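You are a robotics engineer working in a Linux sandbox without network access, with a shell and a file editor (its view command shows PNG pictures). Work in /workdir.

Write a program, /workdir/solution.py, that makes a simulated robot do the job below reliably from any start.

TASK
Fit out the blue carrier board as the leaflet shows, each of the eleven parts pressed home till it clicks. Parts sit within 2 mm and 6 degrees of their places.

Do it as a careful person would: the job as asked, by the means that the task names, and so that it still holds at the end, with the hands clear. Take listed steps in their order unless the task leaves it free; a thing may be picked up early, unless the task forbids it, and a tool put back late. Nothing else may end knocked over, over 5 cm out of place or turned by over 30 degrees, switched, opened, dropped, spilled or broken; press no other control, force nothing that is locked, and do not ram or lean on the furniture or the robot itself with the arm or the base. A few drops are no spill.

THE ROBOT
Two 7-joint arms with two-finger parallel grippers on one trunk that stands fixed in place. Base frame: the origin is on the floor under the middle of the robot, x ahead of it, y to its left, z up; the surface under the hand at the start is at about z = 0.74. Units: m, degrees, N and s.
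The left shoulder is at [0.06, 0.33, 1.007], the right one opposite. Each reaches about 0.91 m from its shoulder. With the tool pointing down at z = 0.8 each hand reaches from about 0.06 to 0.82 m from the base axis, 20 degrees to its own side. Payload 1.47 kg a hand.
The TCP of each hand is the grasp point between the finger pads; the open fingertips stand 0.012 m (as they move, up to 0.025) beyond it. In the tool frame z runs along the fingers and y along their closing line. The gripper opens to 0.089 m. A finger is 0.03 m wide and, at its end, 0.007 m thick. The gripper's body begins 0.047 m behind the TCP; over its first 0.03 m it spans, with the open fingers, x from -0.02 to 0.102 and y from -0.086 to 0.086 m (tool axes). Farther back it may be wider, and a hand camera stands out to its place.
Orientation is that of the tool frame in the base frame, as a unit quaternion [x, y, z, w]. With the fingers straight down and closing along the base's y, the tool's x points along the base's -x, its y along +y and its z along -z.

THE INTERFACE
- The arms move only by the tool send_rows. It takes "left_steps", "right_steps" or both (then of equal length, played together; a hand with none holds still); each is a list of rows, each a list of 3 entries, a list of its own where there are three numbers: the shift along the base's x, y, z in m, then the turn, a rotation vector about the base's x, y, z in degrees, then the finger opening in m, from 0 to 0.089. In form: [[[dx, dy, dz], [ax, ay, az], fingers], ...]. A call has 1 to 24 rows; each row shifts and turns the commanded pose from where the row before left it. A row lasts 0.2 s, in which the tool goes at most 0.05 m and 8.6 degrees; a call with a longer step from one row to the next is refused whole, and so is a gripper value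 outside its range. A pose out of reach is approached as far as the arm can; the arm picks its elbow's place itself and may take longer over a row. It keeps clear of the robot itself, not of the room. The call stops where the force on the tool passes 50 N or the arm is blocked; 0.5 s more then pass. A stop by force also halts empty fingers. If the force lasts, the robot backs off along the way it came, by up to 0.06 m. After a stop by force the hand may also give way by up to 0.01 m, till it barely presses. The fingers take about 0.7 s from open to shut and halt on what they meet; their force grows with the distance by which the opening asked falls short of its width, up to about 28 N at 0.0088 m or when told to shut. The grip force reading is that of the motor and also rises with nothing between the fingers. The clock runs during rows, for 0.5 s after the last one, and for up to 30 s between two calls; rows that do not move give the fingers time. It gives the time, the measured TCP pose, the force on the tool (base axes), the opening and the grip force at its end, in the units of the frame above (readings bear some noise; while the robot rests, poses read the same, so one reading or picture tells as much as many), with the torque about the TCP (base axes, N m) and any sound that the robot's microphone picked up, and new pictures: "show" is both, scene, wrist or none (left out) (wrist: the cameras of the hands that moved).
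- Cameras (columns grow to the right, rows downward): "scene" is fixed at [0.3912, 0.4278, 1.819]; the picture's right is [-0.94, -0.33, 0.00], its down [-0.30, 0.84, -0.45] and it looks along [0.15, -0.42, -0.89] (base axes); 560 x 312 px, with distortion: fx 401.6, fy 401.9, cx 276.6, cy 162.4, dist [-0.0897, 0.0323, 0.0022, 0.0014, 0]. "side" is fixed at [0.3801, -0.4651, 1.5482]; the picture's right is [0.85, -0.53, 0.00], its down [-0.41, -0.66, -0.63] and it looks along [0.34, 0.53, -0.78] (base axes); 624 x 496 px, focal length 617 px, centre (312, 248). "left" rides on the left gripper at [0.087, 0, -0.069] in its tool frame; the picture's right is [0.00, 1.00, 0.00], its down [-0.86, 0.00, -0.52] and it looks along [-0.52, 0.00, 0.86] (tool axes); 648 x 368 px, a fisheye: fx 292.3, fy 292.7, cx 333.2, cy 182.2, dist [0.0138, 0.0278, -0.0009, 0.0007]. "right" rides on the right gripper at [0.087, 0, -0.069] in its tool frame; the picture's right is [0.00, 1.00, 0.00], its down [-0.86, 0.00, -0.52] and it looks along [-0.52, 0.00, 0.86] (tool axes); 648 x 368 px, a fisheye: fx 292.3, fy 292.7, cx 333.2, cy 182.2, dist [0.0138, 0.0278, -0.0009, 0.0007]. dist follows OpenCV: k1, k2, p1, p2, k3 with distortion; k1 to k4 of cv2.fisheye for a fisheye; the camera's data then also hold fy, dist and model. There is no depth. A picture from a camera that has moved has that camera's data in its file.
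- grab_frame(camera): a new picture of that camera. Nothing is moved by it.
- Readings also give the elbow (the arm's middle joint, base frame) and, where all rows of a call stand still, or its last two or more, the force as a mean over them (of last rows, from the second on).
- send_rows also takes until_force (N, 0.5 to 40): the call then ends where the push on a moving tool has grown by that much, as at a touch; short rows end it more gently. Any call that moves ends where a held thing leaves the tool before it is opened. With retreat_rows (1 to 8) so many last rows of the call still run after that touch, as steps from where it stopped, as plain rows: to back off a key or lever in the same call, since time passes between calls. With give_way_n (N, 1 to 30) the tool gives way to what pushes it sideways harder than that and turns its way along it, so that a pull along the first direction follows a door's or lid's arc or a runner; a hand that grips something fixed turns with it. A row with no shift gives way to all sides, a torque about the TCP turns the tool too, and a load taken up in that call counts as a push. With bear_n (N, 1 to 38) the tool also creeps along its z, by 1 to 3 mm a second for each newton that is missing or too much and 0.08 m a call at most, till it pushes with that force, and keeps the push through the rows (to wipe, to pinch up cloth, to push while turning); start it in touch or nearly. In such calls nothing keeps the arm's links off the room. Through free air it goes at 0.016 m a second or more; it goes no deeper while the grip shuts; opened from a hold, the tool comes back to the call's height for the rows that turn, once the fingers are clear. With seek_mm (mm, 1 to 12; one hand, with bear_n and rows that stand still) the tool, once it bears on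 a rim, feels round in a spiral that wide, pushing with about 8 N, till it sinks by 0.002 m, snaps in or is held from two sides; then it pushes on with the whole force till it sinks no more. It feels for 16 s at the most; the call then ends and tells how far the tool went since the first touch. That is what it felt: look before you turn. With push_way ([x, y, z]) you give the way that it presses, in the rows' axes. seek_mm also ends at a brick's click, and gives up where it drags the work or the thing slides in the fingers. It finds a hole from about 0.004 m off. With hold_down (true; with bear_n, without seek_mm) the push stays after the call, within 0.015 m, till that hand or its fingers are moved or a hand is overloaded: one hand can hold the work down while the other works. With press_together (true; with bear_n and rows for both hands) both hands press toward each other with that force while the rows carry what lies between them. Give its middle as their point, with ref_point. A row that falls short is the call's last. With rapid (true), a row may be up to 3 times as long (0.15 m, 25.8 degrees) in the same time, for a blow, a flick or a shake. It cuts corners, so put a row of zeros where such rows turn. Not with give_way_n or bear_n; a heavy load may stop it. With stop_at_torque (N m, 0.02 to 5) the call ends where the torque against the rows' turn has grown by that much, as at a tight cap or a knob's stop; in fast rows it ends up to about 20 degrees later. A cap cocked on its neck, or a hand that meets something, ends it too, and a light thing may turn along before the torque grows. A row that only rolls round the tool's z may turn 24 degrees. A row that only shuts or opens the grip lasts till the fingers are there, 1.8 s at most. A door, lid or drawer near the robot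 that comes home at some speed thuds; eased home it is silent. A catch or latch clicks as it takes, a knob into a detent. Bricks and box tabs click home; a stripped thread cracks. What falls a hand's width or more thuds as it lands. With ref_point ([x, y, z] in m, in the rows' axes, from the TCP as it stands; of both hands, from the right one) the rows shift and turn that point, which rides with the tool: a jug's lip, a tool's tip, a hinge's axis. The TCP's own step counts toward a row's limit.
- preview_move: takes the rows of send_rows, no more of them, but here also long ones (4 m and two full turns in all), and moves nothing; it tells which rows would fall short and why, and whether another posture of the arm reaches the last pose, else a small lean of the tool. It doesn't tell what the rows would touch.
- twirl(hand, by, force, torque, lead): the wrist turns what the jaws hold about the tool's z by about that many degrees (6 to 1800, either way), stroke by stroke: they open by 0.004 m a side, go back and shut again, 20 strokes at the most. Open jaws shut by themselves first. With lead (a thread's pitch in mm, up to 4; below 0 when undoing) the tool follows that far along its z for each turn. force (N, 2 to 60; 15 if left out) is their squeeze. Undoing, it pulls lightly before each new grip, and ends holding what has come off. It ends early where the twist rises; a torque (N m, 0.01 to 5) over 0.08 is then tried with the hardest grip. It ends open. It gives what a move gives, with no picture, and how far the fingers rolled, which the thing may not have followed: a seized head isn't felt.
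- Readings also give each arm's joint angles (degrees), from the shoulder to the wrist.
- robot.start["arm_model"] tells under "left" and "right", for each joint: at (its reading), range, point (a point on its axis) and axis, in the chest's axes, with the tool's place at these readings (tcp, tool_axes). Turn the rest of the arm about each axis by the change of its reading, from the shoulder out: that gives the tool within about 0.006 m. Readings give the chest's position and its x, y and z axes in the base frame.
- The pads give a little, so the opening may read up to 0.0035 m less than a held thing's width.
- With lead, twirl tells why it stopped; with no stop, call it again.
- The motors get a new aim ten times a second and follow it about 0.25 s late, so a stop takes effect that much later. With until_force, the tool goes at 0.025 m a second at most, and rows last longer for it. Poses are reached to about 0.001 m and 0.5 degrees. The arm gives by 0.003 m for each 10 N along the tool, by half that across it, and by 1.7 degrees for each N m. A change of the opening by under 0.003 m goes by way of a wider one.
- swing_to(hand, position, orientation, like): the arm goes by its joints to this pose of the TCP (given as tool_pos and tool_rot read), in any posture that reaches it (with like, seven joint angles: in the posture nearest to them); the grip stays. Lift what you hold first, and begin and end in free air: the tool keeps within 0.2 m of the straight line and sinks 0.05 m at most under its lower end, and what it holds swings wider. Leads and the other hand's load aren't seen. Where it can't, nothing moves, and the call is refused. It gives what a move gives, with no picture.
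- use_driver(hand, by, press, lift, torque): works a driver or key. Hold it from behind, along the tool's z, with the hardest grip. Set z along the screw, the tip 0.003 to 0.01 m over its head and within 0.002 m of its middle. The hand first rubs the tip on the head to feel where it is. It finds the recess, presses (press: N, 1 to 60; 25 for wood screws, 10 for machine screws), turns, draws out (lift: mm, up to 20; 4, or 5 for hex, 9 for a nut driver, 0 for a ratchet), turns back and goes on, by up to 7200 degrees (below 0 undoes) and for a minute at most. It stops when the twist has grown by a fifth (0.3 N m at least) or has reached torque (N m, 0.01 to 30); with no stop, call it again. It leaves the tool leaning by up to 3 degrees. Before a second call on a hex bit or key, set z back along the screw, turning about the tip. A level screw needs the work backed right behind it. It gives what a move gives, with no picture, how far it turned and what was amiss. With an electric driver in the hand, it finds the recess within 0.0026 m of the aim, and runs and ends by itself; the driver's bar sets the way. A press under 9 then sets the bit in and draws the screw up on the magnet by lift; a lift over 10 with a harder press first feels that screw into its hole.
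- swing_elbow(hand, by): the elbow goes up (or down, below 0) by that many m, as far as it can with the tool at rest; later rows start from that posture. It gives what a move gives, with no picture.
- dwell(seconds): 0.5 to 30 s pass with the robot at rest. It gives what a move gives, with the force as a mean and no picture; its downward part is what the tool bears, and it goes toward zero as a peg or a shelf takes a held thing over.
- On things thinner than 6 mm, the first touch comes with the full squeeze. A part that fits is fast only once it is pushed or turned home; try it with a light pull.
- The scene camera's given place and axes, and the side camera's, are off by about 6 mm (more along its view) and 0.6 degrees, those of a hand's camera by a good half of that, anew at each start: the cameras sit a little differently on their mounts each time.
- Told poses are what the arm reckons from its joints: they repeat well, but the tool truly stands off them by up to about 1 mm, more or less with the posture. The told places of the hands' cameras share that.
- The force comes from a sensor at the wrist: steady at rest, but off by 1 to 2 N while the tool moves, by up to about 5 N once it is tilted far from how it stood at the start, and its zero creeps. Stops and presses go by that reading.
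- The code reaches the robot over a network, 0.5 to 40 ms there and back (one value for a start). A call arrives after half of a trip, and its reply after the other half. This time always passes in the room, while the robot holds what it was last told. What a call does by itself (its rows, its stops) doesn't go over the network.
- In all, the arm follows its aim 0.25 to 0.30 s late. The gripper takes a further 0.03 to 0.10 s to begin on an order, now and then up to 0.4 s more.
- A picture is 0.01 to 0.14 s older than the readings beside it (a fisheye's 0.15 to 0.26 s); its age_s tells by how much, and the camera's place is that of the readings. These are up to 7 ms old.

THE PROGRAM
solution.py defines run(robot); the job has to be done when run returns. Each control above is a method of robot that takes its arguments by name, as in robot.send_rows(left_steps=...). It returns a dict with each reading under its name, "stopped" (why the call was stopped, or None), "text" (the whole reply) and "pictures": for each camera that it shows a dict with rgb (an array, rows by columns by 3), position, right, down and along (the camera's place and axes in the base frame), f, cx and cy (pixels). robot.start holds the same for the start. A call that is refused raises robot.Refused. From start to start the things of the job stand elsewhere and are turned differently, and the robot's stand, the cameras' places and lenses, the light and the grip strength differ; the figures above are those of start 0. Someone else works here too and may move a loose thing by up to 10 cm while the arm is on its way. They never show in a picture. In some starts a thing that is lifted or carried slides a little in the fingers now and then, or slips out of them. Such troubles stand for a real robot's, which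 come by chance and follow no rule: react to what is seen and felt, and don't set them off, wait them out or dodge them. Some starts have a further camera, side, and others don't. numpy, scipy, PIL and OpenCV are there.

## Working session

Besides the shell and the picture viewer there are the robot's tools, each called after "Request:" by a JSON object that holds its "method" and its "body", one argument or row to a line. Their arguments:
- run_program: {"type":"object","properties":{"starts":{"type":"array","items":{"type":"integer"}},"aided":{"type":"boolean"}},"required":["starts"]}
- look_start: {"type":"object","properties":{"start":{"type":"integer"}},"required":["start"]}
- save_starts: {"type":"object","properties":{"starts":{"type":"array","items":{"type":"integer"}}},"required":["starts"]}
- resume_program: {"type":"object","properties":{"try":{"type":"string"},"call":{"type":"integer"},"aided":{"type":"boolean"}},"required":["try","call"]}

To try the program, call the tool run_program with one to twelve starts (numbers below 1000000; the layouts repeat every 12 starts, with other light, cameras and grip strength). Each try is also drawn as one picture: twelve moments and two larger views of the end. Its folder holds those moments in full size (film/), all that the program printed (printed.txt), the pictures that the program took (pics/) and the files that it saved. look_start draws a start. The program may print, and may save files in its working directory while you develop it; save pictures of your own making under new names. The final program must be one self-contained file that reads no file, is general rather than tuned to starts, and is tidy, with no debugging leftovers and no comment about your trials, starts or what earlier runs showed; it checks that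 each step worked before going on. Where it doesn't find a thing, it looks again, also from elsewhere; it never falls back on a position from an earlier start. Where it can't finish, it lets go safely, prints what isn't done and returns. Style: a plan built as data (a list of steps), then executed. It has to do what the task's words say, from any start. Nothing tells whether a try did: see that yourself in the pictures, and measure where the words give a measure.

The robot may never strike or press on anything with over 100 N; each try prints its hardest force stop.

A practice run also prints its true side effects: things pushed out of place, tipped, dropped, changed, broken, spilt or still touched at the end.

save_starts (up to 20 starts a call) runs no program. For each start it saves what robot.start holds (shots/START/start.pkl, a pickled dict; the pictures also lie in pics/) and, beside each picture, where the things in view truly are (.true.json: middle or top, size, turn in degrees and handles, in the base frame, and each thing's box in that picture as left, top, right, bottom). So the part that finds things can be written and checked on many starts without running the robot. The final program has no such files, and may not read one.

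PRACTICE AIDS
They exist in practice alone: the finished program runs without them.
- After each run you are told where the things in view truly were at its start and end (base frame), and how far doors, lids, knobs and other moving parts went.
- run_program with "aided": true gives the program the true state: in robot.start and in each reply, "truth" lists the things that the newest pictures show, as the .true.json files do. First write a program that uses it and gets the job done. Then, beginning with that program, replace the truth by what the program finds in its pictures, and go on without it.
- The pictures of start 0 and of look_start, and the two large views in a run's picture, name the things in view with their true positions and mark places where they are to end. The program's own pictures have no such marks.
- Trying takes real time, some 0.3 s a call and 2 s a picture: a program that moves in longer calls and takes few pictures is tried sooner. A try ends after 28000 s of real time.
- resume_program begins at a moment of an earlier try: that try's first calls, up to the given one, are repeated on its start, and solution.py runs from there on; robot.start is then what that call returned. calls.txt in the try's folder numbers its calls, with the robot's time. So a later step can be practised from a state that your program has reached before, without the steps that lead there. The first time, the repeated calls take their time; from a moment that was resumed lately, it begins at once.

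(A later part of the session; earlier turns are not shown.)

```bash
cd /workdir && cat src/10_geometry.py src/20_models.py src/25_parts.py
```

```text
"""Fits out the carrier board: finds the eleven parts, stands up those that lie, and presses each home."""
import contextlib
import itertools
from dataclasses import dataclass, field

import cv2
import numpy as np
from scipy import ndimage
from scipy.spatial.transform import Rotation

MM = 0.001
DEG = np.pi / 180
EX, EY, EZ = np.eye(3)


class Trouble(Exception):
    """A step did not work out as it should."""


# ---------------------------------------------------------------- poses (4 x 4 matrices)

def spin(axis, angle):
    """The matrix of a turn about a unit axis, in radians."""
    x, y, z = axis
    cross = np.array([[0, -z, y], [z, 0, -x], [-y, x, 0]])
    return np.eye(3) + np.sin(angle) * cross + (1 - np.cos(angle)) * cross @ cross


def pose(place=(0, 0, 0), axes=None):
    T = np.eye(4)
    T[:3, 3] = place
    if axes is not None:
        T[:3, :3] = axes
    return T


def turned(axis, degrees):
    return pose(axes=spin(axis, degrees * DEG))


def inverse(T):
    return pose(-T[:3, :3].T @ T[:3, 3], T[:3, :3].T)


def carry(T, points):
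    return points @ T[:3, :3].T + T[:3, 3]


def shifted(T, by):
    """The pose moved along the base axes."""
    return pose(T[:3, 3] + by, T[:3, :3])


def twist(v):
    """The pose given by a shift and a rotation vector."""
    angle = np.linalg.norm(v[3:])
    return pose(v[:3], spin(v[3:] / angle, angle) if angle > 1e-12 else None)


def nudged(T, v):
    """The pose shifted and turned about its own origin, along the outer axes."""
    return pose(T[:3, 3] + v[:3], twist(v)[:3, :3] @ T[:3, :3])


def difference(A, B):
    """The shift and rotation vector that nudge pose A into pose B."""
    return np.r_[B[:3, 3] - A[:3, 3], Rotation.from_matrix(B[:3, :3] @ A[:3, :3].T).as_rotvec()]


def gap(A, B):
    """How far two poses are apart, in m and degrees."""
    v = difference(A, B)
    return np.linalg.norm(v[:3]), np.linalg.norm(v[3:]) / DEG


def unit(v):
    return v / (np.linalg.norm(v, axis=-1, keepdims=True) + 1e-12)


def aligned(T, pivot, direction):
    """The pose turned about a point of its own till its nearest axis lies along a direction."""
    parts = direction @ T[:3, :3]
    axis = np.abs(parts).argmax()
    normal = np.cross(T[:3, axis] * np.sign(parts[axis]), direction)
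    R = spin(unit(normal), np.arcsin(np.linalg.norm(normal))) @ T[:3, :3]
    return pose(carry(T, pivot) - R @ pivot, R)


def spread(shift_mm, turn_deg):
    """Standard deviations of a pose."""
    return np.r_[np.ones(3) * shift_mm * MM, np.ones(3) * turn_deg * DEG]


# ---------------------------------------------------------------- shapes

COLOURS = {
    "table": (190, 190, 190), "pcb": (72, 93, 142), "black": (46, 46, 46), "chip": (75, 74, 74),
    "cream": (225, 218, 200), "white": (240, 245, 250), "steel": (160, 160, 160), "mirror": (200, 202, 205),
    "red": (200, 80, 70), "yellow": (225, 205, 90), "green": (85, 160, 90), "orange": (225, 145, 85),
    "blue": (85, 126, 205), "purple": (145, 98, 172), "grey": (150, 149, 148), "gold": (185, 155, 85),
    "copper": (165, 102, 66), "wood": (207, 163, 109), "card": (66, 108, 72), "navy": (61, 82, 138),
    "finger": (35, 34, 33), "coin": (180, 180, 180), "unknown": (128, 128, 128),
}
PAINT = {name: index for index, name in enumerate(COLOURS)}
SHADES = np.log((np.array(list(COLOURS.values())) + 12) / 202.0)
TINT = unit(np.array([[2, -1, -1], [0, 1, -1]])).T


def box(x, y, z, colour):
    """A box in mm; x and y are each a (from, to) pair or a width about zero."""
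    x, y = [(-a / 2, a / 2) if np.isscalar(a) else a for a in (x, y)]
    return (x[0], y[0], z[0]), (x[1], y[1], z[1]), colour


def about(middle, width):
    return middle - width / 2, middle + width / 2


class Shape:
    """Coloured boxes, with sample points on their edges and faces."""

    def __init__(self, boxes, step=1.5):
        self.low = np.array([b[0] for b in boxes]) * MM
        self.high = np.array([b[1] for b in boxes]) * MM
        self.paint = np.array([PAINT[b[2]] for b in boxes])
        self.bounds = np.array([self.low.min(0), self.high.max(0)])
        self.middle = self.bounds.mean(0)
        self.radius = np.linalg.norm(self.bounds[1] - self.middle)
        self.corners = np.array([c for a, b in zip(self.low, self.high) for c in itertools.product(*zip(a, b))])
        if step:
            self.edges, self.ways = self._sample_edges(step * MM)
            self.faces = self._sample_faces(2 * step * MM)

    @staticmethod
    def _ticks(a, b, step):
        count = max(1, round((b - a) / step))
        return a + (np.arange(count) + 0.5) * (b - a) / count

    def _sample_edges(self, step):
        points, ways = [], []
        for low, high in zip(self.low, self.high):
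            for axis in np.flatnonzero(high - low > step):
                spans = list(zip(low, high))
                spans[axis] = self._ticks(low[axis], high[axis], step)
                new = list(itertools.product(*spans))
                points += new
                ways += [np.eye(3)[axis]] * len(new)
        return np.array(points), np.array(ways)

    def _sample_faces(self, step):
        points = []
        for low, high in zip(self.low, self.high):
            for axis in range(3):
                spans = [self._ticks(a, b, step) for a, b in zip(low, high)]
                spans[axis] = (low[axis], high[axis])
                points += itertools.product(*spans)
        return np.array(points)

    def hit(self, eye, rays):
        """Distance, paint and face axis where unit rays first meet the shape."""
        scale = 1 / np.where(np.abs(rays) < 1e-9, 1e-9, rays)
        entry, near, far = [], -np.inf, np.inf
        for axis in range(3):
            a = np.outer(scale[:, axis], self.low[:, axis] - eye[axis])
            b = np.outer(scale[:, axis], self.high[:, axis] - eye[axis])
            entry.append(np.minimum(a, b))
            near, far = np.maximum(near, entry[-1]), np.minimum(far, np.maximum(a, b))
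        near[(near > far) | (near < 0)] = np.inf
        rows, first = np.arange(len(rays)), near.argmin(1)
        return near[rows, first], self.paint[first], np.argmax([e[rows, first] for e in entry], 0)

    def headroom(self, points, way):
        """How far points can go along a way till the first enters the shape; below zero if it has gone too far."""
        scale = 1 / np.where(np.abs(way) < 1e-9, 1e-9, way)
        near, far = -np.inf, np.inf
        for axis in range(3):
            a, b = (np.subtract.outer(side[:, axis], points[:, axis]) * scale[axis] for side in (self.low, self.high))
            near, far = np.maximum(near, np.minimum(a, b)), np.minimum(far, np.maximum(a, b))
        return near[near < far].min(initial=np.inf)

    def clearance(self, points):
        """The distance of each point from the shape; below zero inside it."""
        out = np.maximum(self.low - points[:, None], points[:, None] - self.high)
        return (np.linalg.norm(np.maximum(out, 0), axis=2) + np.minimum(out.max(2), 0)).min(1)


def within_reach(shape, T, point, reach):
    return np.linalg.norm(carry(T, shape.middle) - point) < shape.radius + reach


def trace(scene, eye, points):
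    """Distance, paint and a face tag of what is seen toward each point; a scene lists (shape, pose)."""
    rays = unit(points - eye)
    depth = np.full(len(rays), np.inf)
    paint, tag = np.full(len(rays), PAINT["table"]), np.full(len(rays), -1)
    for index, (shape, T) in enumerate(scene):
        to_middle = carry(T, shape.middle) - eye
        near = np.flatnonzero(to_middle @ to_middle - (rays @ to_middle) ** 2 < shape.radius ** 2)
        if len(near):
            distance, colour, axis = shape.hit(carry(inverse(T), eye), rays[near] @ T[:3, :3])
            first = distance < depth[near]
            near = near[first]
            depth[near], paint[near], tag[near] = distance[first], colour[first], (index * 3 + axis)[first]
    return depth, paint, tag


# ---------------------------------------------------------------- the hand

CAMERA = pose((0.087, 0, -0.069), np.array([[0, 1, 0], [-0.8562, 0, -0.5166], [-0.5166, 0, 0.8562]]).T)
DOWN = np.diag([-1.0, 1.0, -1.0])
PALM = [box((-25, 35), 106, (-170, -45), "unknown"), box((-58, -25), 80, (-170, -78), "unknown"),
        box((35, 102), 64, (-110, -47), "unknown")]


def tip_length(opening):
    """How far the fingertips stand beyond the TCP; they swing on an arc."""
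    return np.sqrt(0.0544 ** 2 - (opening / 2 - 0.009) ** 2) - 0.029


def finger_boxes(opening):
    tip, half = tip_length(opening) / MM, opening / 2 / MM
    boxes = []
    for sign in (-1, 1):
        def span(a, b):
            return sorted((sign * (half + a), sign * (half + b)))
        boxes += [box(28.4, span(0, 1.5), (tip - 37.6, tip), "finger"),
                  box(30, span(1.5, 7.7), (tip - 38, tip), "finger"),
                  box(19, span(7.7, 12.8), (tip - 38, tip - 8), "finger"),
                  box(32, span(1, 20), (tip - 56, tip - 37), "unknown"),
                  box(32, span(max(-8, 6 - half), 42), (tip - 80, tip - 49), "unknown")]
    return boxes


# ---------------------------------------------------------------- the bench

def board_boxes():
    boxes = [box(229, 171, (-1.6, 0), "pcb")]
    for y in (60, 20, -20, -60):
        boxes += [box(about(70, 72), about(y, 9.4), (0, 9), "black"), box(about(-8, 12.4), about(y, 12.4), (0, 0.05), "chip")]
    boxes += [box(about(-84, 45.2), about(60, 9.8), (0, 9.5), "cream"), box(about(-92, 24), about(20, 17), (0, 10.3), "black"),
              box(about(-92, 21.8), about(-20, 8), (0, 10.3), "black"), box(about(-92, 21.8), about(-60, 8), (0, 10.3), "black"),
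              box(about(-47, 23.2), about(-20, 8.6), (0, 8.4), "cream"), box(about(-47, 13.7), about(-60, 7.4), (0, 9.4), "steel"),
              box(about(-50, 23.8), about(26, 23.8), (0, 1.5), "mirror"),
              box((-67.5, -65.2), about(26, 35), (0, 3.5), "black"), box((-34.8, -32.5), about(26, 35), (0, 3.5), "black"),
              box(about(-50, 35), (8.5, 10.8), (0, 3.5), "black"), box(about(-50, 35), (41.2, 43.5), (0, 3.5), "black"),
              box(229, (85.5, 91.4), (-20, 0.2), "steel"), box(229, (-91.4, -85.5), (-20, 0.2), "steel"),
              box(229, (91, 103), (-20, -18), "steel"), box(229, (-103, -91), (-20, -18), "steel")]
    return boxes


TABLE_HEIGHT, BOARD_HEIGHT, HOLDER_HEIGHT = 0.74, 0.02, 0.014
BOARD = Shape(board_boxes(), 3)
UNDER_BOARD = Shape([box(210, 171, (-25, 0), "unknown")], 0)
HOLDERS = {Shape([box(length, 72, (0, HOLDER_HEIGHT / MM), "wood")], 3): slots
           for length, slots in ((275, (-92, -2.5, 2.5, 92)), (140, (-40, 40)))}
LEAFLET = Shape([box((0, 3), 420, (0, 14), "white"), box((0, 3), (-210, -203), (14, 90), "white"), box((0, 3), (203, 210), (14, 90), "white"),
                 box((0, 3), 406, (14, 90), "unknown"), box((0, 3), 420, (90, 300), "unknown")], 5)
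CASE = Shape([box(93, 34, (0, 82), "cream")], 3)


# ---------------------------------------------------------------- the parts
# Each is drawn as it sits on the board: the origin is in the middle of its shoulder, and its contacts point down.

def module_boxes(colour):
    return ([box((-32.7, 33), 8, (0, 35.6), colour), box((-32.5, -23.8), 8, (35.6, 40), "white"),
             box((-31, -14.5), 1.6, (-7, 0), "gold"), box((-11.5, 31), 1.6, (-7, 0), "gold")]
            + [box(about(31.2 - 6.23 * k, 3.4), 8, (35.6, 40), colour) for k in range(9)])


def fuse_boxes(colour):
    return [box(18.3, 5, (0, 12.5), colour), box(19.2, 6, (12.5, 15), colour),
            box((-7.4, -1.9), 1.4, (-6.7, 0), "mirror"), box((1.9, 7.4), 1.4, (-6.7, 0), "mirror")]


def cooler_boxes():
    return [box(30, 30, (0, 3), "copper")] + [box(about(3.57 * k, 1.4), 30, (3, 18), "copper") for k in range(-4, 5)]


def relay_boxes():
    return [box(22.6, 15.6, (0, 25.9), "grey"), box((-8.2, -1.8), 1.6, (-7, 0), "gold"), box((4.4, 8.1), 1.6, (-7, 0), "gold")]


def power_boxes():
    return [box(42, 1.6, (3, 30), "card"), box(42, 10, (0, 4), "chip"), box(40, (0.8, 5), (4, 29.5), "mirror"),
            box((-17.5, 5.5), 1.6, (-7, 0), "gold"), box((9.5, 17.5), 1.6, (-7, 0), "gold"),
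            box((3.8, 18.2), (-6.5, -0.8), (9, 25), "grey")] + [box(about(x, 4), (-5.2, -0.8), (4, 26), "navy") for x in (-16.7, -9.7, -2.7)]


def clock_boxes():
    return [box(26, 1.6, (3, 28), "card"), box(26, 6, (0, 3), "black"), box(23.6, (0.8, 3), (3, 27), "black"),
            box(19, (-3.8, -0.8), (9, 23), "coin"), box(12, (-3.8, -0.8), (6, 26), "coin"),
            box((-8, 1.5), 1.6, (-6, 0), "gold"), box((3.5, 8), 1.6, (-6, 0), "gold")]


def radio_boxes():
    return [box(15.6, 7.7, (0, 31.8), "purple"), box(8, 2.4, (-7, 0), "mirror")]


@dataclass(eq=False)
class Part:
    """A part, its seat on the board, and how far above its shoulder the fingertips end when they fit it."""
    name: str
    shape: Shape
    seat: np.ndarray
    tips: float
    slotted: bool = False
    reversible: bool = False
    stances: tuple = (0, 1)
    rib: float = 0.0
    pose: np.ndarray = None
    last: np.ndarray = None
    clicked: bool = False
    home: bool = False
    misses: list = field(default_factory=list)

    def __post_init__(self):
        low, high = np.maximum(self.shape.bounds[0], [-1, -1, 0]), self.shape.bounds[1]
        self.body = Shape([(low / MM, high / MM, "unknown")], 0)
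        ticks = [np.arange(a + 0.5 * MM, b, MM) for a, b in zip(low, high)]
        self.sections = [np.array(list(itertools.product(*ticks[:k], [self.body.middle[k]], *ticks[k + 1:]))) for k in range(3)]

    def lose(self):
        """Its place no longer counts as known."""
        if self.pose is not None:
            self.last, self.pose, self.home = self.pose, None, False

    def alike(self, T):
        """The poses that come to the same as this one."""
        return [T, T @ turned(EZ, 180)] if self.reversible else [T]


def make_parts():
    def part(name, boxes, seat, tips, **kind):
        return Part(name, Shape(boxes, 1.0), pose(np.array(seat) * MM), tips * MM, **kind)

    parts = [part(f"{colour} module", module_boxes(colour), (70, y, 10.1), 15, slotted=True, rib=6.23 * MM)
             for colour, y in (("red", 60), ("yellow", 20), ("green", -20), ("orange", -60))]
    parts += [part("cooler", cooler_boxes(), (-50, 26, 1.5), 7, reversible=True, stances=(2,), rib=3.57 * MM),
              part("radio", radio_boxes(), (-47, -60, 9.4), 15, slotted=True, reversible=True),
              part("clock", clock_boxes(), (-47, -20, 9.0), 11, slotted=True),
              part("relay", relay_boxes(), (-92, 20, 10.2), 13),
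              part("power module", power_boxes(), (-84, 60, 9.3), 14),
              part("blue fuse", fuse_boxes("blue"), (-92, -60, 10.2), 7.5, reversible=True),
              part("red fuse", fuse_boxes("red"), (-92, -20, 10.2), 7.5, reversible=True)]
    return {p.name: p for p in parts}
```

```bash
cd /workdir && cat src/30_vision.py src/35_search.py
```

```text
# ---------------------------------------------------------------- pictures

@dataclass
class Lens:
    """How a hand camera sits on its mount, and how its arm's reckoning sits in the common frame."""
    mount: np.ndarray = field(default_factory=lambda: np.zeros(6))
    frame: np.ndarray = field(default_factory=pose)


class View:
    """A picture from a hand camera, with the pose of the camera and the gripper in front of it."""

    def __init__(self, picture, opening, lens):
        u, _, v = np.linalg.svd(np.column_stack([picture["right"], picture["down"], picture["along"]]))
        self.told = pose(picture["position"], u @ v)
        self.opening, self.lens, self.offset = opening, lens, np.zeros(6)
        self.fingers, self.others = Shape(finger_boxes(opening), 0), []
        self.focal = np.array([picture["f"], picture["fy"]])
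        self.centre = np.array([picture["cx"], picture["cy"]])
        self.bend = np.array(picture["dist"])
        self.image = cv2.GaussianBlur(picture["rgb"].astype(np.float32), (0, 0), 0.6)
        self.white = self._table_colour()

    def _table_colour(self):
        """The commonest pale colour in the picture."""
        pixels = self.image[::3, ::3].reshape(-1, 3)
        pixels = pixels[(pixels.max(1) < 250) & (pixels.min(1) > 50)]
        hue = np.log(pixels[:, [0, 2]] / pixels[:, 1:2])
        count, a, b = np.histogram2d(*hue.T, bins=35, range=[(-0.25, 0.4), (-0.4, 0.25)])
        i, j = np.unravel_index(ndimage.gaussian_filter(count, 1).argmax(), count.shape)
        return np.median(pixels[np.abs(hue - [a[i:i + 2].mean(), b[j:j + 2].mean()]).max(1) < 0.05], 0)

    @property
    def tool(self):
        return self.lens.frame @ nudged(self.told, self.offset) @ inverse(CAMERA)

    @property
    def camera(self):
        return self.tool @ CAMERA @ twist(self.lens.mount)

    @property
    def scene(self):
        """What of the robot stands in this view."""
        return [(self.fingers, self.tool)] + self.others

    @property
    def eye(self):
        return self.camera[:3, 3]

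    def _distorted(self, angle):
        return angle * np.polyval(np.r_[self.bend[::-1], 1], angle ** 2)

    def pixels(self, local):
        """The pixels of points given in the camera's own axes."""
        across = np.hypot(local[..., 0], local[..., 1]) + 1e-12
        scale = self._distorted(np.arctan2(across, local[..., 2])) / across
        return local[..., :2] * scale[..., None] * self.focal + self.centre

    def project(self, points):
        return self.pixels(carry(inverse(self.camera), points))

    def rays(self, pixels):
        flat = (pixels - self.centre) / self.focal
        radius, angles = np.linalg.norm(flat, axis=-1, keepdims=True), np.linspace(0, 1.5, 300)
        angle = np.interp(radius, self._distorted(angles), angles)
        return np.concatenate([unit(flat) * np.sin(angle), np.cos(angle)], -1) @ self.camera[:3, :3].T

    def free_range(self, scene):
        """How far each pixel sees before it meets something of the scene; zero where it sees nothing."""
        rows, columns = self.image.shape[:2]
        pixels = np.dstack(np.meshgrid(np.arange(1.5, columns, 4), np.arange(1.5, rows, 4)))
        depth = trace(scene, self.eye, self.eye + self.rays(pixels).reshape(-1, 3))[0].reshape(pixels.shape[:2])
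        depth = (depth.clip(0, 9) * self.inside(pixels, 2)).astype(np.float32)
        return cv2.resize(cv2.erode(depth, np.ones((3, 3))), (columns, rows), interpolation=cv2.INTER_NEAREST)

    def inside(self, pixels, margin=3):
        size = np.array(self.image.shape[1::-1])
        return (((pixels > margin) & (pixels < size - 1 - margin)).all(-1)
                & (np.linalg.norm(pixels - self.centre, axis=-1) < 325 - margin))

    def sample(self, pixels):
        """The colours at a two-dimensional array of pixels."""
        pixels = pixels.astype(np.float32)
        return cv2.remap(self.image, pixels[..., 0], pixels[..., 1], cv2.INTER_CUBIC, borderMode=cv2.BORDER_REPLICATE)

    def shades(self, colours):
        """Colours as logarithms against the table's."""
        return np.log((np.maximum(colours, 0) * (190 / self.white) + 12) / 202)


def visible_edges(shape, T, eye, scene, keep):
    """Which of these edge points show from the eye, with a step across each and the paints on its two sides."""
    scene, points = [(shape, T)] + scene, carry(T, shape.edges)
    distance = np.linalg.norm(points - eye, axis=1)
    keep = keep[trace(scene, eye, points[keep])[0] > distance[keep] - 0.1 * MM]
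    across = np.cross(unit(points[keep] - eye), shape.ways[keep] @ T[:3, :3].T)
    side = unit(across) * distance[keep, None] * 0.0024
    _, paint_a, tag_a = trace(scene, eye, points[keep] + side)
    _, paint_b, tag_b = trace(scene, eye, points[keep] - side)
    real = (((paint_a != paint_b) | (tag_a != tag_b)) & (np.linalg.norm(across, axis=1) > 0.25)
            & (np.maximum(paint_a, paint_b) < PAINT["coin"]))
    return keep[real], side[real] @ T[:3, :3], np.column_stack([paint_a, paint_b])[real]


def visible_faces(shape, T, eye, scene):
    """The points on the shape's faces that show from the eye, their paints, and which of them face upward."""
    points = carry(T, shape.faces)
    depth, paint, tag = trace([(shape, T)] + scene, eye, points)
    seen = (np.abs(depth - np.linalg.norm(points - eye, axis=1)) < 0.1 * MM) & (paint != PAINT["unknown"])
    return points[seen], paint[seen], np.abs(T[2, tag[seen] % 3]) > 0.7


def likeness(shades, paint, slack=1.0):
    """How well colours agree with a paint, from 0 to 1; glare may pale a colour, but does not change its hue."""
    seen, own = shades @ TINT, SHADES[paint] @ TINT
    chroma = np.linalg.norm(own, axis=-1)
    along = (seen * unit(own)).sum(-1).clip(0.6 * chroma, 1.6 * chroma)
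    tolerance = slack * np.where(chroma > 0.15, 0.04 + 0.17 * along, 0.17)
    lighter = shades.mean(-1) - SHADES[paint].mean(-1)
    return np.exp(-((seen - unit(own) * along[..., None]) ** 2).sum(-1) / tolerance ** 2
                  - ((lighter - lighter.clip(-0.85, 0.7 / slack)) / 0.4) ** 2)


class Outline:
    """The edges of a shape that a view should show, and the picture's edges next to them."""

    def __init__(self, view, shape, T, scene):
        self.view = view
        in_picture = view.inside(view.project(carry(T, shape.edges)))
        keep, self.sides, self.paints = visible_edges(shape, T, view.eye, scene, np.flatnonzero(in_picture))
        self.points, self.ways = shape.edges[keep], shape.ways[keep]
        self.crease = self.paints[:, 0] == self.paints[:, 1]
        step = SHADES[self.paints[:, 0]] - SHADES[self.paints[:, 1]]
        shading = np.where((self.paints == PAINT["mirror"]).any(1), 1.5, 0.55)[:, None]
        self.contrasts = unit(np.array([step + shading, step - shading]))
        self.against_room = (self.paints == PAINT["table"]).any(1) & (view.told[2, 2] > 0)

    def place(self, local):
        """Pixels, tangents and normals of the edge points, given the shape's pose in the camera."""
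        at = self.view.pixels(carry(local, self.points))
        along = unit(self.view.pixels(carry(local, self.points + self.ways * 0.1 * MM)) - at)
        side = self.view.pixels(carry(local, self.points + self.sides)) - at
        return at, along, unit(side - along * (side * along).sum(1, keepdims=True))

    def measure(self, local, reach):
        """Looks along each normal for the best edge of the right colours within reach pixels."""
        at, along, self.normals = self.place(local)
        steps = np.arange(-reach - 1.5, reach + 1.6, 0.5)
        line = at[:, None] + steps[:, None] * self.normals[:, None]
        colours = np.mean([self.view.sample(line + k * along[:, None]) for k in (-1.5, -0.5, 0.5, 1.5)], 0)
        slope = (colours[:, 4:] - colours[:, :-4]) / self.view.white
        strength = np.einsum("nsc,knc->kns", slope, self.contrasts).max(0).clip(0)
        strength[self.against_room] = np.linalg.norm(slope[self.against_room], axis=2)
        level = (colours[:, 4:] + colours[:, :-4]).mean(2) / self.view.white.mean() / 2
        relative = strength / (level.clip(0) + 0.15)
        steps = steps[3:-3]
        peak = (strength[:, 1:-1] >= strength[:, :-2]) & (strength[:, 1:-1] > strength[:, 2:])
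        merit = peak * relative[:, 1:-1] / (relative[:, 1:-1] + 0.3) * np.exp(-(steps / reach) ** 2)
        rows, best = np.arange(len(at)), merit.argmax(1)
        a, b, c = (strength[rows, best + k] for k in range(3))
        offset = steps[best] + (0.25 * (a - c) / np.minimum(a - 2 * b + c, -1e-9)).clip(-0.25, 0.25)
        self.found = at + offset[:, None] * self.normals
        sharp = (peak[rows, best] * relative[rows, best + 1]) ** 2
        self.weights = sharp / (sharp + 0.12 ** 2) * np.where(self.crease, 0.4 if reach < 2.5 else 0.02, 1.0)

    def misfit(self, local):
        return ((self.view.pixels(carry(local, self.points)) - self.found) * self.normals).sum(1)

    def support(self, local):
        """How many of the edge points lie on an edge in the picture, and how many should."""
        if not len(self.points):
            return np.zeros(2)
        self.measure(local, 2.0)
        return np.array([self.weights @ np.exp(-(self.misfit(local) / 0.9) ** 2),
                         np.where(self.crease, 0.4, 1.0).sum()])


def adjust(outlines, locate, values, deviations, reaches):
    """Fits parameters, with a prior about zero, so that the outlines lie on the pictures' edges.

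    locate(values) gives, for each outline, the pose of its shape in its camera.
    """
    values = values.copy()
    for reach in reaches:
        poses = locate(values)
        used = [i for i, outline in enumerate(outlines) if len(outline.points) > 3]
        if not used:
            break
        for i in used:
            outlines[i].measure(poses[i], reach)

        def misfits(at):
            return np.concatenate([outlines[i].misfit(at[i]) for i in used])

        errors = misfits(poses)
        slopes = np.column_stack([(misfits(locate(values + 1e-6 * e)) - errors) / 1e-6 for e in np.eye(len(values))])
        trust = np.concatenate([outlines[i].weights * min(1.0, 150 / len(outlines[i].points)) for i in used])
        change = np.zeros(len(values))
        for _ in range(4):
            weights = trust / (1 + ((errors + slopes @ change) / (0.2 + 0.2 * reach)) ** 2) / (0.6 + 0.2 * reach) ** 2
            normal = slopes.T @ (slopes * weights[:, None]) + np.diag(deviations ** -2.0)
            change = -np.linalg.solve(normal, slopes.T @ (weights * errors) + values / deviations ** 2)
        values += change
    return values


def colour_agreement(views, shape, T, scene):
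    """How well the faces of a shape have its colours in the views, from 0 to 1."""
    alike, total = 0.0, 1.0
    for view in views:
        points, paint, upward = visible_faces(shape, T, view.eye, view.scene + scene)
        pixels = view.project(points)
        if len(pixels):
            weights = view.inside(pixels) * np.where(upward, 1.0, min(0.5, 0.5 * (upward.sum() + 3) / len(upward)))
            shades, slack = view.shades(view.sample(pixels[None])[0]), np.where(upward, 1.0, 2.0)
            lit_by_wood = shades - np.outer(~upward, SHADES[PAINT["wood"]])
            alike += weights @ np.maximum(likeness(shades, paint, slack), likeness(lit_by_wood, paint, slack))
            total += weights.sum()
    return alike / total


def fit(views, shape, T, scene, deviations, reaches=(5, 3, 2, 1.5), close=False):
    """The pose near T at which a shape agrees best with the views, and how well it agrees there.

    In close views blur changes the apparent size more than distance does, so there the size is left free.
    """
    cameras = [inverse(view.camera) for view in views]
    sights = [unit(carry(camera @ T, shape.middle)) for camera in cameras]
    deviations = np.r_[deviations, [10 * MM] * len(views) * close]
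    values = np.zeros(len(deviations))

    def locate(v):
        poses = [camera @ nudged(T, v[:6]) for camera in cameras]
        return [shifted(local, sight * back) for local, sight, back in zip(poses, sights, v[6:])] if close else poses

    for stage in (reaches[:-1], reaches[-2:]):
        outlines = [Outline(view, shape, nudged(T, values[:6]), view.scene + scene) for view in views]
        values = adjust(outlines, locate, values, deviations, stage)
    found, due = sum((outline.support(local) for outline, local in zip(outlines, locate(values))), np.zeros(2))
    T = nudged(T, values[:6])
    return Match(T, found / (due + 8), colour_agreement(views, shape, T, scene))


@dataclass
class Match:
    pose: np.ndarray
    edges: float
    colour: float

    @property
    def merit(self):
        return self.edges ** 1.3 * self.colour ** 0.7


# ---------------------------------------------------------------- searching

class Chart:
    """Several views laid onto level planes: where they agree on edges and colours at each height."""

    def __init__(self, views, scene, centre, half, cell):
        self.cell, self.low = cell, np.asarray(centre[:2]) - half
        self.size = np.ceil(2 * np.asarray(half) * np.ones(2) / cell / 8).astype(int) * 8
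        self.sources = [(view, view.shades(view.image).astype(np.float32), view.free_range(view.scene + scene))
                        for view in views]
        self.maps = {}

    def _lay(self, layer):
        rows, columns = self.size
        x, y = np.meshgrid(*(a + (np.arange(n // 8 + 2) * 8 - 4.5) * self.cell for a, n in zip(self.low, self.size)),
                           indexing="ij")
        points = np.dstack([x, y, np.full_like(x, layer * 2 * self.cell)])
        total, weights = np.zeros((rows, columns, 5), np.float32), np.full((rows, columns, 1), 2, np.float32)
        for view, shades, free in self.sources:
            distance = np.linalg.norm(points - view.eye, axis=2)
            worth = ((view.eye[2] - points[..., 2]) / distance) ** 3 / distance ** 2
            u, v, distance, worth = (cv2.resize(a.astype(np.float32), None, fx=8, fy=8)[8:-8, 8:-8]
                                     for a in (*view.project(points).transpose(2, 0, 1), distance, worth))
            worth = (worth * (cv2.remap(free, u, v, cv2.INTER_NEAREST) > distance - 0.008))[..., None]
            laid = cv2.GaussianBlur(cv2.remap(shades, u, v, cv2.INTER_LINEAR, borderMode=cv2.BORDER_REPLICATE), (0, 0), 0.7)
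            dx, dy = (cv2.Sobel(laid, -1, *order, scale=0.125) for order in ((0, 1), (1, 0)))
            xx, xy, yy = (cv2.transform(a * b, np.ones((1, 3)) / 3) for a, b in ((dx, dx), (dx, dy), (dy, dy)))
            energy = xx + yy + 0.04 ** 2
            total += cv2.merge([laid, (xx - yy) / energy, 2 * xy / energy]) * worth
            weights += worth
        total /= weights
        self.maps[layer, "shades"] = total[..., :3].astype(np.float16)
        for way in range(8):
            edge = total[..., 3] * np.cos(way * np.pi / 4) + total[..., 4] * np.sin(way * np.pi / 4)
            self.maps[layer, way] = (edge * 60).astype(np.int8)

    def map(self, layer, channel):
        """Channels below 8 are edges by their direction; the others are paints."""
        if (layer, 0) not in self.maps:
            self._lay(layer)
        if (layer, channel) not in self.maps:
            shades = self.maps[layer, "shades"].astype(np.float32)
            self.maps[layer, channel] = (likeness(shades, channel - 8, 1.2) * 55).astype(np.int8)
        return self.maps[layer, channel]

    @staticmethod
    def _pattern(shape, T):
        """What marks a shape from above: points on its edges with their directions, and points of its paints."""
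        eye = carry(T, shape.middle) + [0.001, 0.002, 0.4]
        flat = np.flatnonzero(np.abs(shape.ways @ T[2, :3]) < 0.75)
        keep, _, paints = visible_edges(shape, T, eye, [], flat)
        if (paints[:, 0] != paints[:, 1]).any():
            keep = keep[(paints[:, 0] != paints[:, 1]) | (np.arange(len(keep)) % 3 == 0)]
        ways = shape.ways[keep] @ T[:3, :3].T
        faces, paint, _ = visible_faces(shape, T, eye, [])
        a, b = (np.random.default_rng(0).permutation(len(v)) for v in (keep, faces))
        a, b = np.resize(a, 70), np.resize(b, 35)
        return np.r_[carry(T, shape.edges[keep[a]]), faces[b]], np.arctan2(ways[a, 0], -ways[a, 1]), paint[b]

    def search(self, shape, stances, yaws, count=6, allowed=lambda T: True):
        """The likeliest poses of a shape; each stance is tried at every yaw and at every place."""
        rim = int(shape.radius / self.cell) + 2
        first, last = np.array([rim, rim]), self.size - rim
        if (last <= first).any():
            return []
        found = []
        for stance in stances:
            stance = shifted(stance, -carry(stance, shape.middle) * [1, 1, 0])
            points, normals, paints = self._pattern(shape, stance)
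            layers = np.rint(points[:, 2] / (2 * self.cell)).astype(int).tolist()
            best, which = np.zeros(last - first, np.int16), np.zeros(last - first, np.int16)
            for yaw in yaws:
                cells = np.rint(carry(turned(EZ, yaw), points)[:, :2] / self.cell).astype(int)
                channels = np.r_[np.rint((normals + yaw * DEG) / (np.pi / 8)).astype(int) % 8, paints + 8].tolist()
                score = np.zeros_like(best)
                for layer, channel, (a, b), (c, d) in zip(layers, channels, (first + cells).tolist(), (last + cells).tolist()):
                    score += self.map(layer, channel)[a:c, b:d]
                which[score > best] = yaw
                np.maximum(best, score, out=best)
            peaks = np.argwhere(best == cv2.dilate(best, np.ones((5, 5))))
            for i, j in peaks[np.argsort(-best[tuple(peaks.T)])[:25 * count]]:
                place = np.r_[self.low + (first + (i, j)) * self.cell, 0]
                found.append((best[i, j], shifted(turned(EZ, which[i, j]) @ stance, place)))
        best, apart = [], min(0.3 * rim, 12) * self.cell
        for _, T in sorted(found, key=lambda entry: -entry[0]):
            if len(best) < count and all(np.any(np.array(gap(T, other)) > (apart, 15)) for other in best) and allowed(T):
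                best.append(T)
        return best
```

```bash
cd /workdir && cat src/40_arm.py
```

```text
# ---------------------------------------------------------------- the arms

JOINT_STIFFNESS = np.array([1500, 1500, 1000, 1000, 1000, 800, 800])
WIDE_OPEN, HOVER, CLEAR_HEIGHT = 0.089, 0.055, TABLE_HEIGHT + 0.095


class Linkage:
    """Forward and closed-form inverse kinematics of one arm, whose joints turn about z and y in turn."""

    def __init__(self, start, side):
        model = start["arm_model"][side]
        self.limits = np.radians(model["range"])
        T, points, axes = pose(start["chest position"]), [], []
        for point, axis, angle in zip(np.array(model["point"]), unit(np.array(model["axis"])), np.radians(model["at"])):
            points.append(carry(T, point))
            axes.append(T[:3, :3] @ axis)
            T = T @ pose(point, spin(axis, -angle)) @ pose(-point)
        tool = T @ pose(model["tcp"], np.array(model["tool_axes"]).T)
        self.signs = np.round(np.sum(axes, 1))
        self.shoulder, self.rest = points[0], np.round(tool[:3, :3])
        self.upper, self.fore, self.hand = (v * [1, 0, 1] for v in (
            points[3] - points[0], points[4] - points[3], tool[:3, 3] - points[4]))
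        self.span = np.linalg.norm(self.upper) + np.linalg.norm(self.fore)

    def tool(self, joints):
        R, place = np.eye(3), self.shoulder
        for index, angle in enumerate(joints * self.signs):
            R = R @ spin(EY if index % 2 else EZ, angle)
            place = place + R @ {2: self.upper, 3: self.fore, 5: self.hand}.get(index, np.zeros(3))
        return pose(place, R @ self.rest)

    def postures(self, T, slack=0.006):
        """Joint angles that reach the pose with some slack, and how awkward each set is."""
        def turns(axes, *angles):
            return Rotation.from_euler(axes, np.column_stack(angles)).as_matrix()

        def pitch(v):
            return np.arctan2(v[..., 0], v[..., 2])

        roll = np.tile(np.arange(-168, 169, 3) * DEG, 2)
        flipped = np.arange(len(roll)) >= len(roll) // 2
        wrist_axes = T[:3, :3] @ self.rest.T @ turns("Z", -roll)
        reach = T[:3, 3] - wrist_axes @ self.hand - self.shoulder
        length = np.linalg.norm(reach, axis=1)
        upper, fore = np.linalg.norm(self.upper), np.linalg.norm(self.fore)
        elbow = (np.arccos(((length ** 2 - upper ** 2 - fore ** 2) / (2 * upper * fore)).clip(-1, 1))
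                 + pitch(self.upper) - pitch(self.fore))
        in_fore = turns("Y", -elbow) @ self.upper + self.fore
        in_wrist = np.einsum("nij,ni->nj", wrist_axes, reach)
        sine = -in_wrist[:, 1] / in_fore[:, 0]
        forearm = np.arcsin(sine.clip(-1, 1))
        forearm = np.where(flipped, np.copysign(np.pi, forearm) - forearm, forearm)
        wrist = np.arctan2(np.cos(forearm) * in_fore[:, 0], in_fore[:, 2]) - pitch(in_wrist)
        wrist = (wrist + np.pi) % (2 * np.pi) - np.pi
        R = wrist_axes @ turns("YZY", -wrist, -forearm, -elbow)
        first = np.column_stack([np.arctan2(R[:, 1, 2], R[:, 0, 2]), np.arccos(R[:, 2, 2].clip(-1, 1)),
                                 np.arctan2(R[:, 2, 1], -R[:, 2, 0])])
        back = np.abs(first[:, 2]) > np.pi / 2
        first[back] = first[back] * [1, -1, 1] - np.copysign(np.pi, first[back]) * [1, 0, 1]
        joints = np.column_stack([first, elbow, forearm, wrist, roll]) * self.signs
        room = np.minimum(joints - self.limits[:, 0], self.limits[:, 1] - joints).min(1)
        good = (length < self.span - slack) & (np.abs(sine) < 1) & (room > 6 * DEG)
        awkward = (0.5 * first[:, 2] ** 2 + 0.3 * forearm ** 2 + 0.3 * (first[:, 0] - np.arctan2(reach[:, 1], reach[:, 0])) ** 2
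                   + 5 * (0.45 - room).clip(0) + 20 * (0.03 - (R @ self.upper)[:, 2]).clip(0)
                   + 20 * (-0.12 - reach[:, 2]).clip(0) + 20 * (length - self.span + 0.03).clip(0))
        return joints[good], awkward[good]

    def posture(self, T, near, pull=0.15):
        """The best joint angles for the pose, drawn toward some others, and their cost; or None."""
        joints, awkward = self.postures(T)
        if not len(joints):
            return None
        cost = awkward + pull * np.linalg.norm(joints - near, axis=1)
        return joints[cost.argmin()], cost.min()

    def give(self, joints):
        """How the tool shifts and turns for each newton and newton metre on it."""
        T = self.tool(joints)
        slopes = np.column_stack([difference(T, self.tool(joints + 1e-5 * e)) / 1e-5 for e in np.eye(7)])
        return slopes / JOINT_STIFFNESS @ slopes.T


def between(A, B, step=0.04, turn=8.0):
    """The poses after A on the straight way to B."""
    length, angle = gap(A, B)
    count = int(max(1, np.ceil(length / step), np.ceil(angle / turn)))
    return [nudged(A, difference(A, B) * k / count) for k in range(1, count + 1)]


def aimed(place, yaw=0.0, lean=0.0):
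    """A tool pose pointing down, turned by yaw, with its tips leant away from the robot."""
    return pose(place, spin(-EY, lean * DEG) @ spin(EZ, yaw * DEG) @ DOWN)


class Arm:
    """One arm: what it reads and holds, and its plain moves."""

    def __init__(self, robot, side):
        self.robot, self.side, self.sign = robot, side, 1 if side == "left" else -1
        self.linkage, self.lens = Linkage(robot.start, side), Lens()
        self.offsets, self.asked, self.heard = [np.zeros(3)], WIDE_OPEN, []
        self.part, self.held, self.grip = None, None, None
        self.note(robot.start)
        self.aim = self.reading

    def note(self, reply):
        self.reading = pose(reply[f"{self.side}_tool_pos"], Rotation.from_quat(reply[f"{self.side}_tool_rot"]).as_matrix())
        self.opening = reply[f"{self.side}_grip_width"]
        self.force = np.array(reply[f"{self.side}_wrist_force"])
        self.joints = np.radians(reply[f"{self.side}_joint angles"])
        self.heard += [line for line in reply["text"].splitlines() if line.startswith("heard")]
        if reply["stopped"]:
            self.aim = self.reading
        if self.part and self.opening < self.grip.width - 2.5 * MM:
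            raise Trouble(f"the {self.part.name} slipped in the fingers")
        return reply["stopped"]

    def common(self, T):
        """A pose of the arm's own reckoning in the common frame."""
        return self.lens.frame @ shifted(T, np.mean(self.offsets[-12:], 0))

    def own(self, T):
        return shifted(inverse(self.lens.frame) @ T, -np.mean(self.offsets[-12:], 0))

    @property
    def tool(self):
        return self.common(self.reading)

    def send(self, steps, **options):
        """Plays rows of shift and turn; returns why they were stopped, if they were."""
        for first in range(0, len(steps), 24):
            rows = []
            for v in steps[first:first + 24]:
                self.aim = nudged(self.aim, v)
                rows.append([v[:3].tolist(), (v[3:] / DEG).tolist(), float(self.asked)])
            stopped = self.note(self.robot.send_rows(**{f"{self.side}_steps": rows}, **options))
            if stopped:
                return stopped
        return None

    def follow(self, path, **options):
        path = [self.aim] + [self.own(T) for T in path]
        return self.send([difference(a, b) for a, b in zip(path, path[1:])], **options)

    def move(self, *goals, step=0.04):
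        """Goes straight through each goal in turn, in free air."""
        path = [self.tool]
        for goal in goals:
            if np.any(np.array(gap(path[-1], goal)) > (0.2 * MM, 0.2)):
                path += between(path[-1], goal, step)
        stopped = self.follow(path[1:])
        if np.any(np.array(gap(self.aim, self.reading)) > (2.5 * MM, 1.5)):
            self.aim = self.reading
        if stopped:
            raise Trouble(f"the {self.side} arm was stopped: {stopped}")

    def feel(self, goal, slow=0.008):
        """Goes to the goal till it touches something, and over the last stretch gently; tells whether it touched."""
        length = gap(self.tool, goal)[0]
        near = nudged(goal, difference(goal, self.tool) * min(1.0, slow / length))
        path = between(self.tool, near, 0.005, 3) if length > slow else []
        return self.follow(path + between(near, goal, 0.002, 3), until_force=3.5) is not None

    def creep(self, goal, way, step):
        """Comes to the goal in short steps with rests, which keep it on its line, till it touches; gives the unloaded force."""
        self.rest()
        unloaded = self.force
        for _ in range(30):
            left = difference(self.tool, goal)[:3]
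            ahead = -left @ way
            if ahead < 0.6 * MM or (self.force - unloaded) @ way > 1.5:
                break
            self.send([np.r_[0.7 * (left + ahead * way) - min(step, ahead) * way, 0, 0, 0], np.zeros(6), np.zeros(6)])
        return unloaded

    def fingers(self, opening):
        self.asked = min(opening, WIDE_OPEN)
        self.send([np.zeros(6)])

    def rest(self, seconds=0.5):
        self.note(self.robot.dwell(seconds=seconds))

    def look(self):
        if self.part is None and abs(self.asked - self.opening) > 2 * MM:
            self.fingers(self.asked)
        self.rest()
        view = View(self.robot.grab_frame(camera=self.side)["pictures"][self.side], self.opening, self.lens)
        self.offsets.append((view.told @ inverse(CAMERA) - self.reading)[:3, 3])
        return view

    def strain(self, T, near=None, pull=0.15):
        """The cost of the best posture for a pose; infinite where there is none."""
        return (self.linkage.posture(T, self.joints if near is None else near, pull) or (None, np.inf))[1]

    def effort(self, T, way=EZ):
        """How awkward it is to come to a pose along a way; infinite where that cannot be done."""
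        there = self.linkage.posture(T, self.joints, 0.0)
        before = there and self.linkage.posture(shifted(T, way * HOVER), there[0], 3.0)
        return there[1] if before and np.abs(before[0] - there[0]).max() < 45 * DEG else np.inf

    def detour(self, T):
        """What it costs to turn the hand afresh when it already stands over a pose."""
        length, angle = gap(self.tool, T)
        return 3.0 * (length < 0.08 and angle > 20)

    def hand(self, step=0):
        return Shape(finger_boxes(self.opening) + PALM, step)

    def lowest(self, poses):
        """The lowest point of the hand and of what it holds, over some poses."""
        corners = self.hand().corners
        if self.part:
            corners = np.r_[corners, carry(self.held, self.part.shape.corners)]
        return min(carry(T, corners)[:, 2].min() for T in poses)

    def raised(self, T, extra=0.0):
        """The pose lifted clear of the bench, and drawn toward the shoulder as far as that needs."""
        T = shifted(T, EZ * (max(0.0, CLEAR_HEIGHT - self.lowest([T])) + extra))
        inward = unit((self.linkage.shoulder - T[:3, 3]) * [1, 1, 0])
        for back in np.arange(0, 0.1, 0.01):
            if len(self.linkage.postures(shifted(T, inward * back))[0]):
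                return shifted(T, inward * back)
        return T

    def aside(self, near):
        """The pose in which the hand waits out of the way, turned to suit some joint angles."""
        poses = [aimed((0.32, self.sign * 0.46, TABLE_HEIGHT + 0.24), yaw) for yaw in range(0, 360, 30)]
        return min(poses, key=lambda T: self.strain(T, near, 0.5))

    def swing(self, goal, near):
        """Rises, goes by its joints to a place over the goal and comes down; tells whether there was a way."""
        ways = []
        for extras in sorted(itertools.product((0.005, 0.035, 0.075, 0.12), repeat=2), key=sum):
            tops = [self.raised(T, extra) for T, extra in zip((self.tool, goal), extras)]
            ends = [shifted(T, EX * min(0.0, 0.66 - T[0, 3])) for T in tops]
            joints = [(self.linkage.posture(T, like, 3.0) or [like])[0] for T, like in zip(ends, (self.joints, near))]
            path = [self.linkage.tool(angles) for angles in np.linspace(*joints, 14)]
            sag = min(T[2, 3] for T in ends) - min(T[2, 3] for T in path)
            ways.append((max(0.0, sag - 0.04) + 3 * max(0.0, CLEAR_HEIGHT - self.lowest(path)), tops, ends, joints))
            if ways[-1][0] == 0:
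                break
        _, tops, ends, joints = min(ways, key=lambda way: way[0])
        if gap(self.tool, ends[0])[0] > 3 * MM:
            self.move(tops[0], ends[0])
        end = self.own(ends[1])
        try:
            reply = self.robot.swing_to(hand=self.side, position=end[:3, 3].tolist(), like=(joints[1] / DEG).tolist(),
                                        orientation=Rotation.from_matrix(end[:3, :3]).as_quat().tolist())
        except self.robot.Refused:
            return False
        self.aim = end
        if self.note(reply):
            raise Trouble(f"the {self.side} arm was stopped: {reply['stopped']}")
        if gap(ends[1], goal)[0] > 0.1 * MM:
            self.move(tops[1], goal)
        return True

    def travel(self, goal):
        """Goes up, across and down to a goal; by a swing where the posture has to change much, if need be by way of the side."""
        posture = self.linkage.posture(goal, self.joints)
        if not posture:
            raise Trouble(f"the {self.side} arm cannot reach {goal[:3, 3].round(2)}")
        if np.abs(posture[0] - self.joints).max() < 60 * DEG:
            close = np.all(np.array(gap(self.tool, goal)) < (0.02, 10))
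            self.move(*([] if close else [self.raised(self.tool), self.raised(goal)]), goal)
            if np.all(np.array(gap(self.tool, goal)) < (0.005, 2)):
                return
        if self.swing(goal, posture[0]):
            return
        for near in (self.joints, posture[0]):
            via = self.aside(near)
            self.swing(via, self.linkage.posture(via, near, 0.5)[0])
        if not self.swing(goal, posture[0]):
            raise Trouble(f"the {self.side} arm finds no way to {goal[:3, 3].round(2)}")
```

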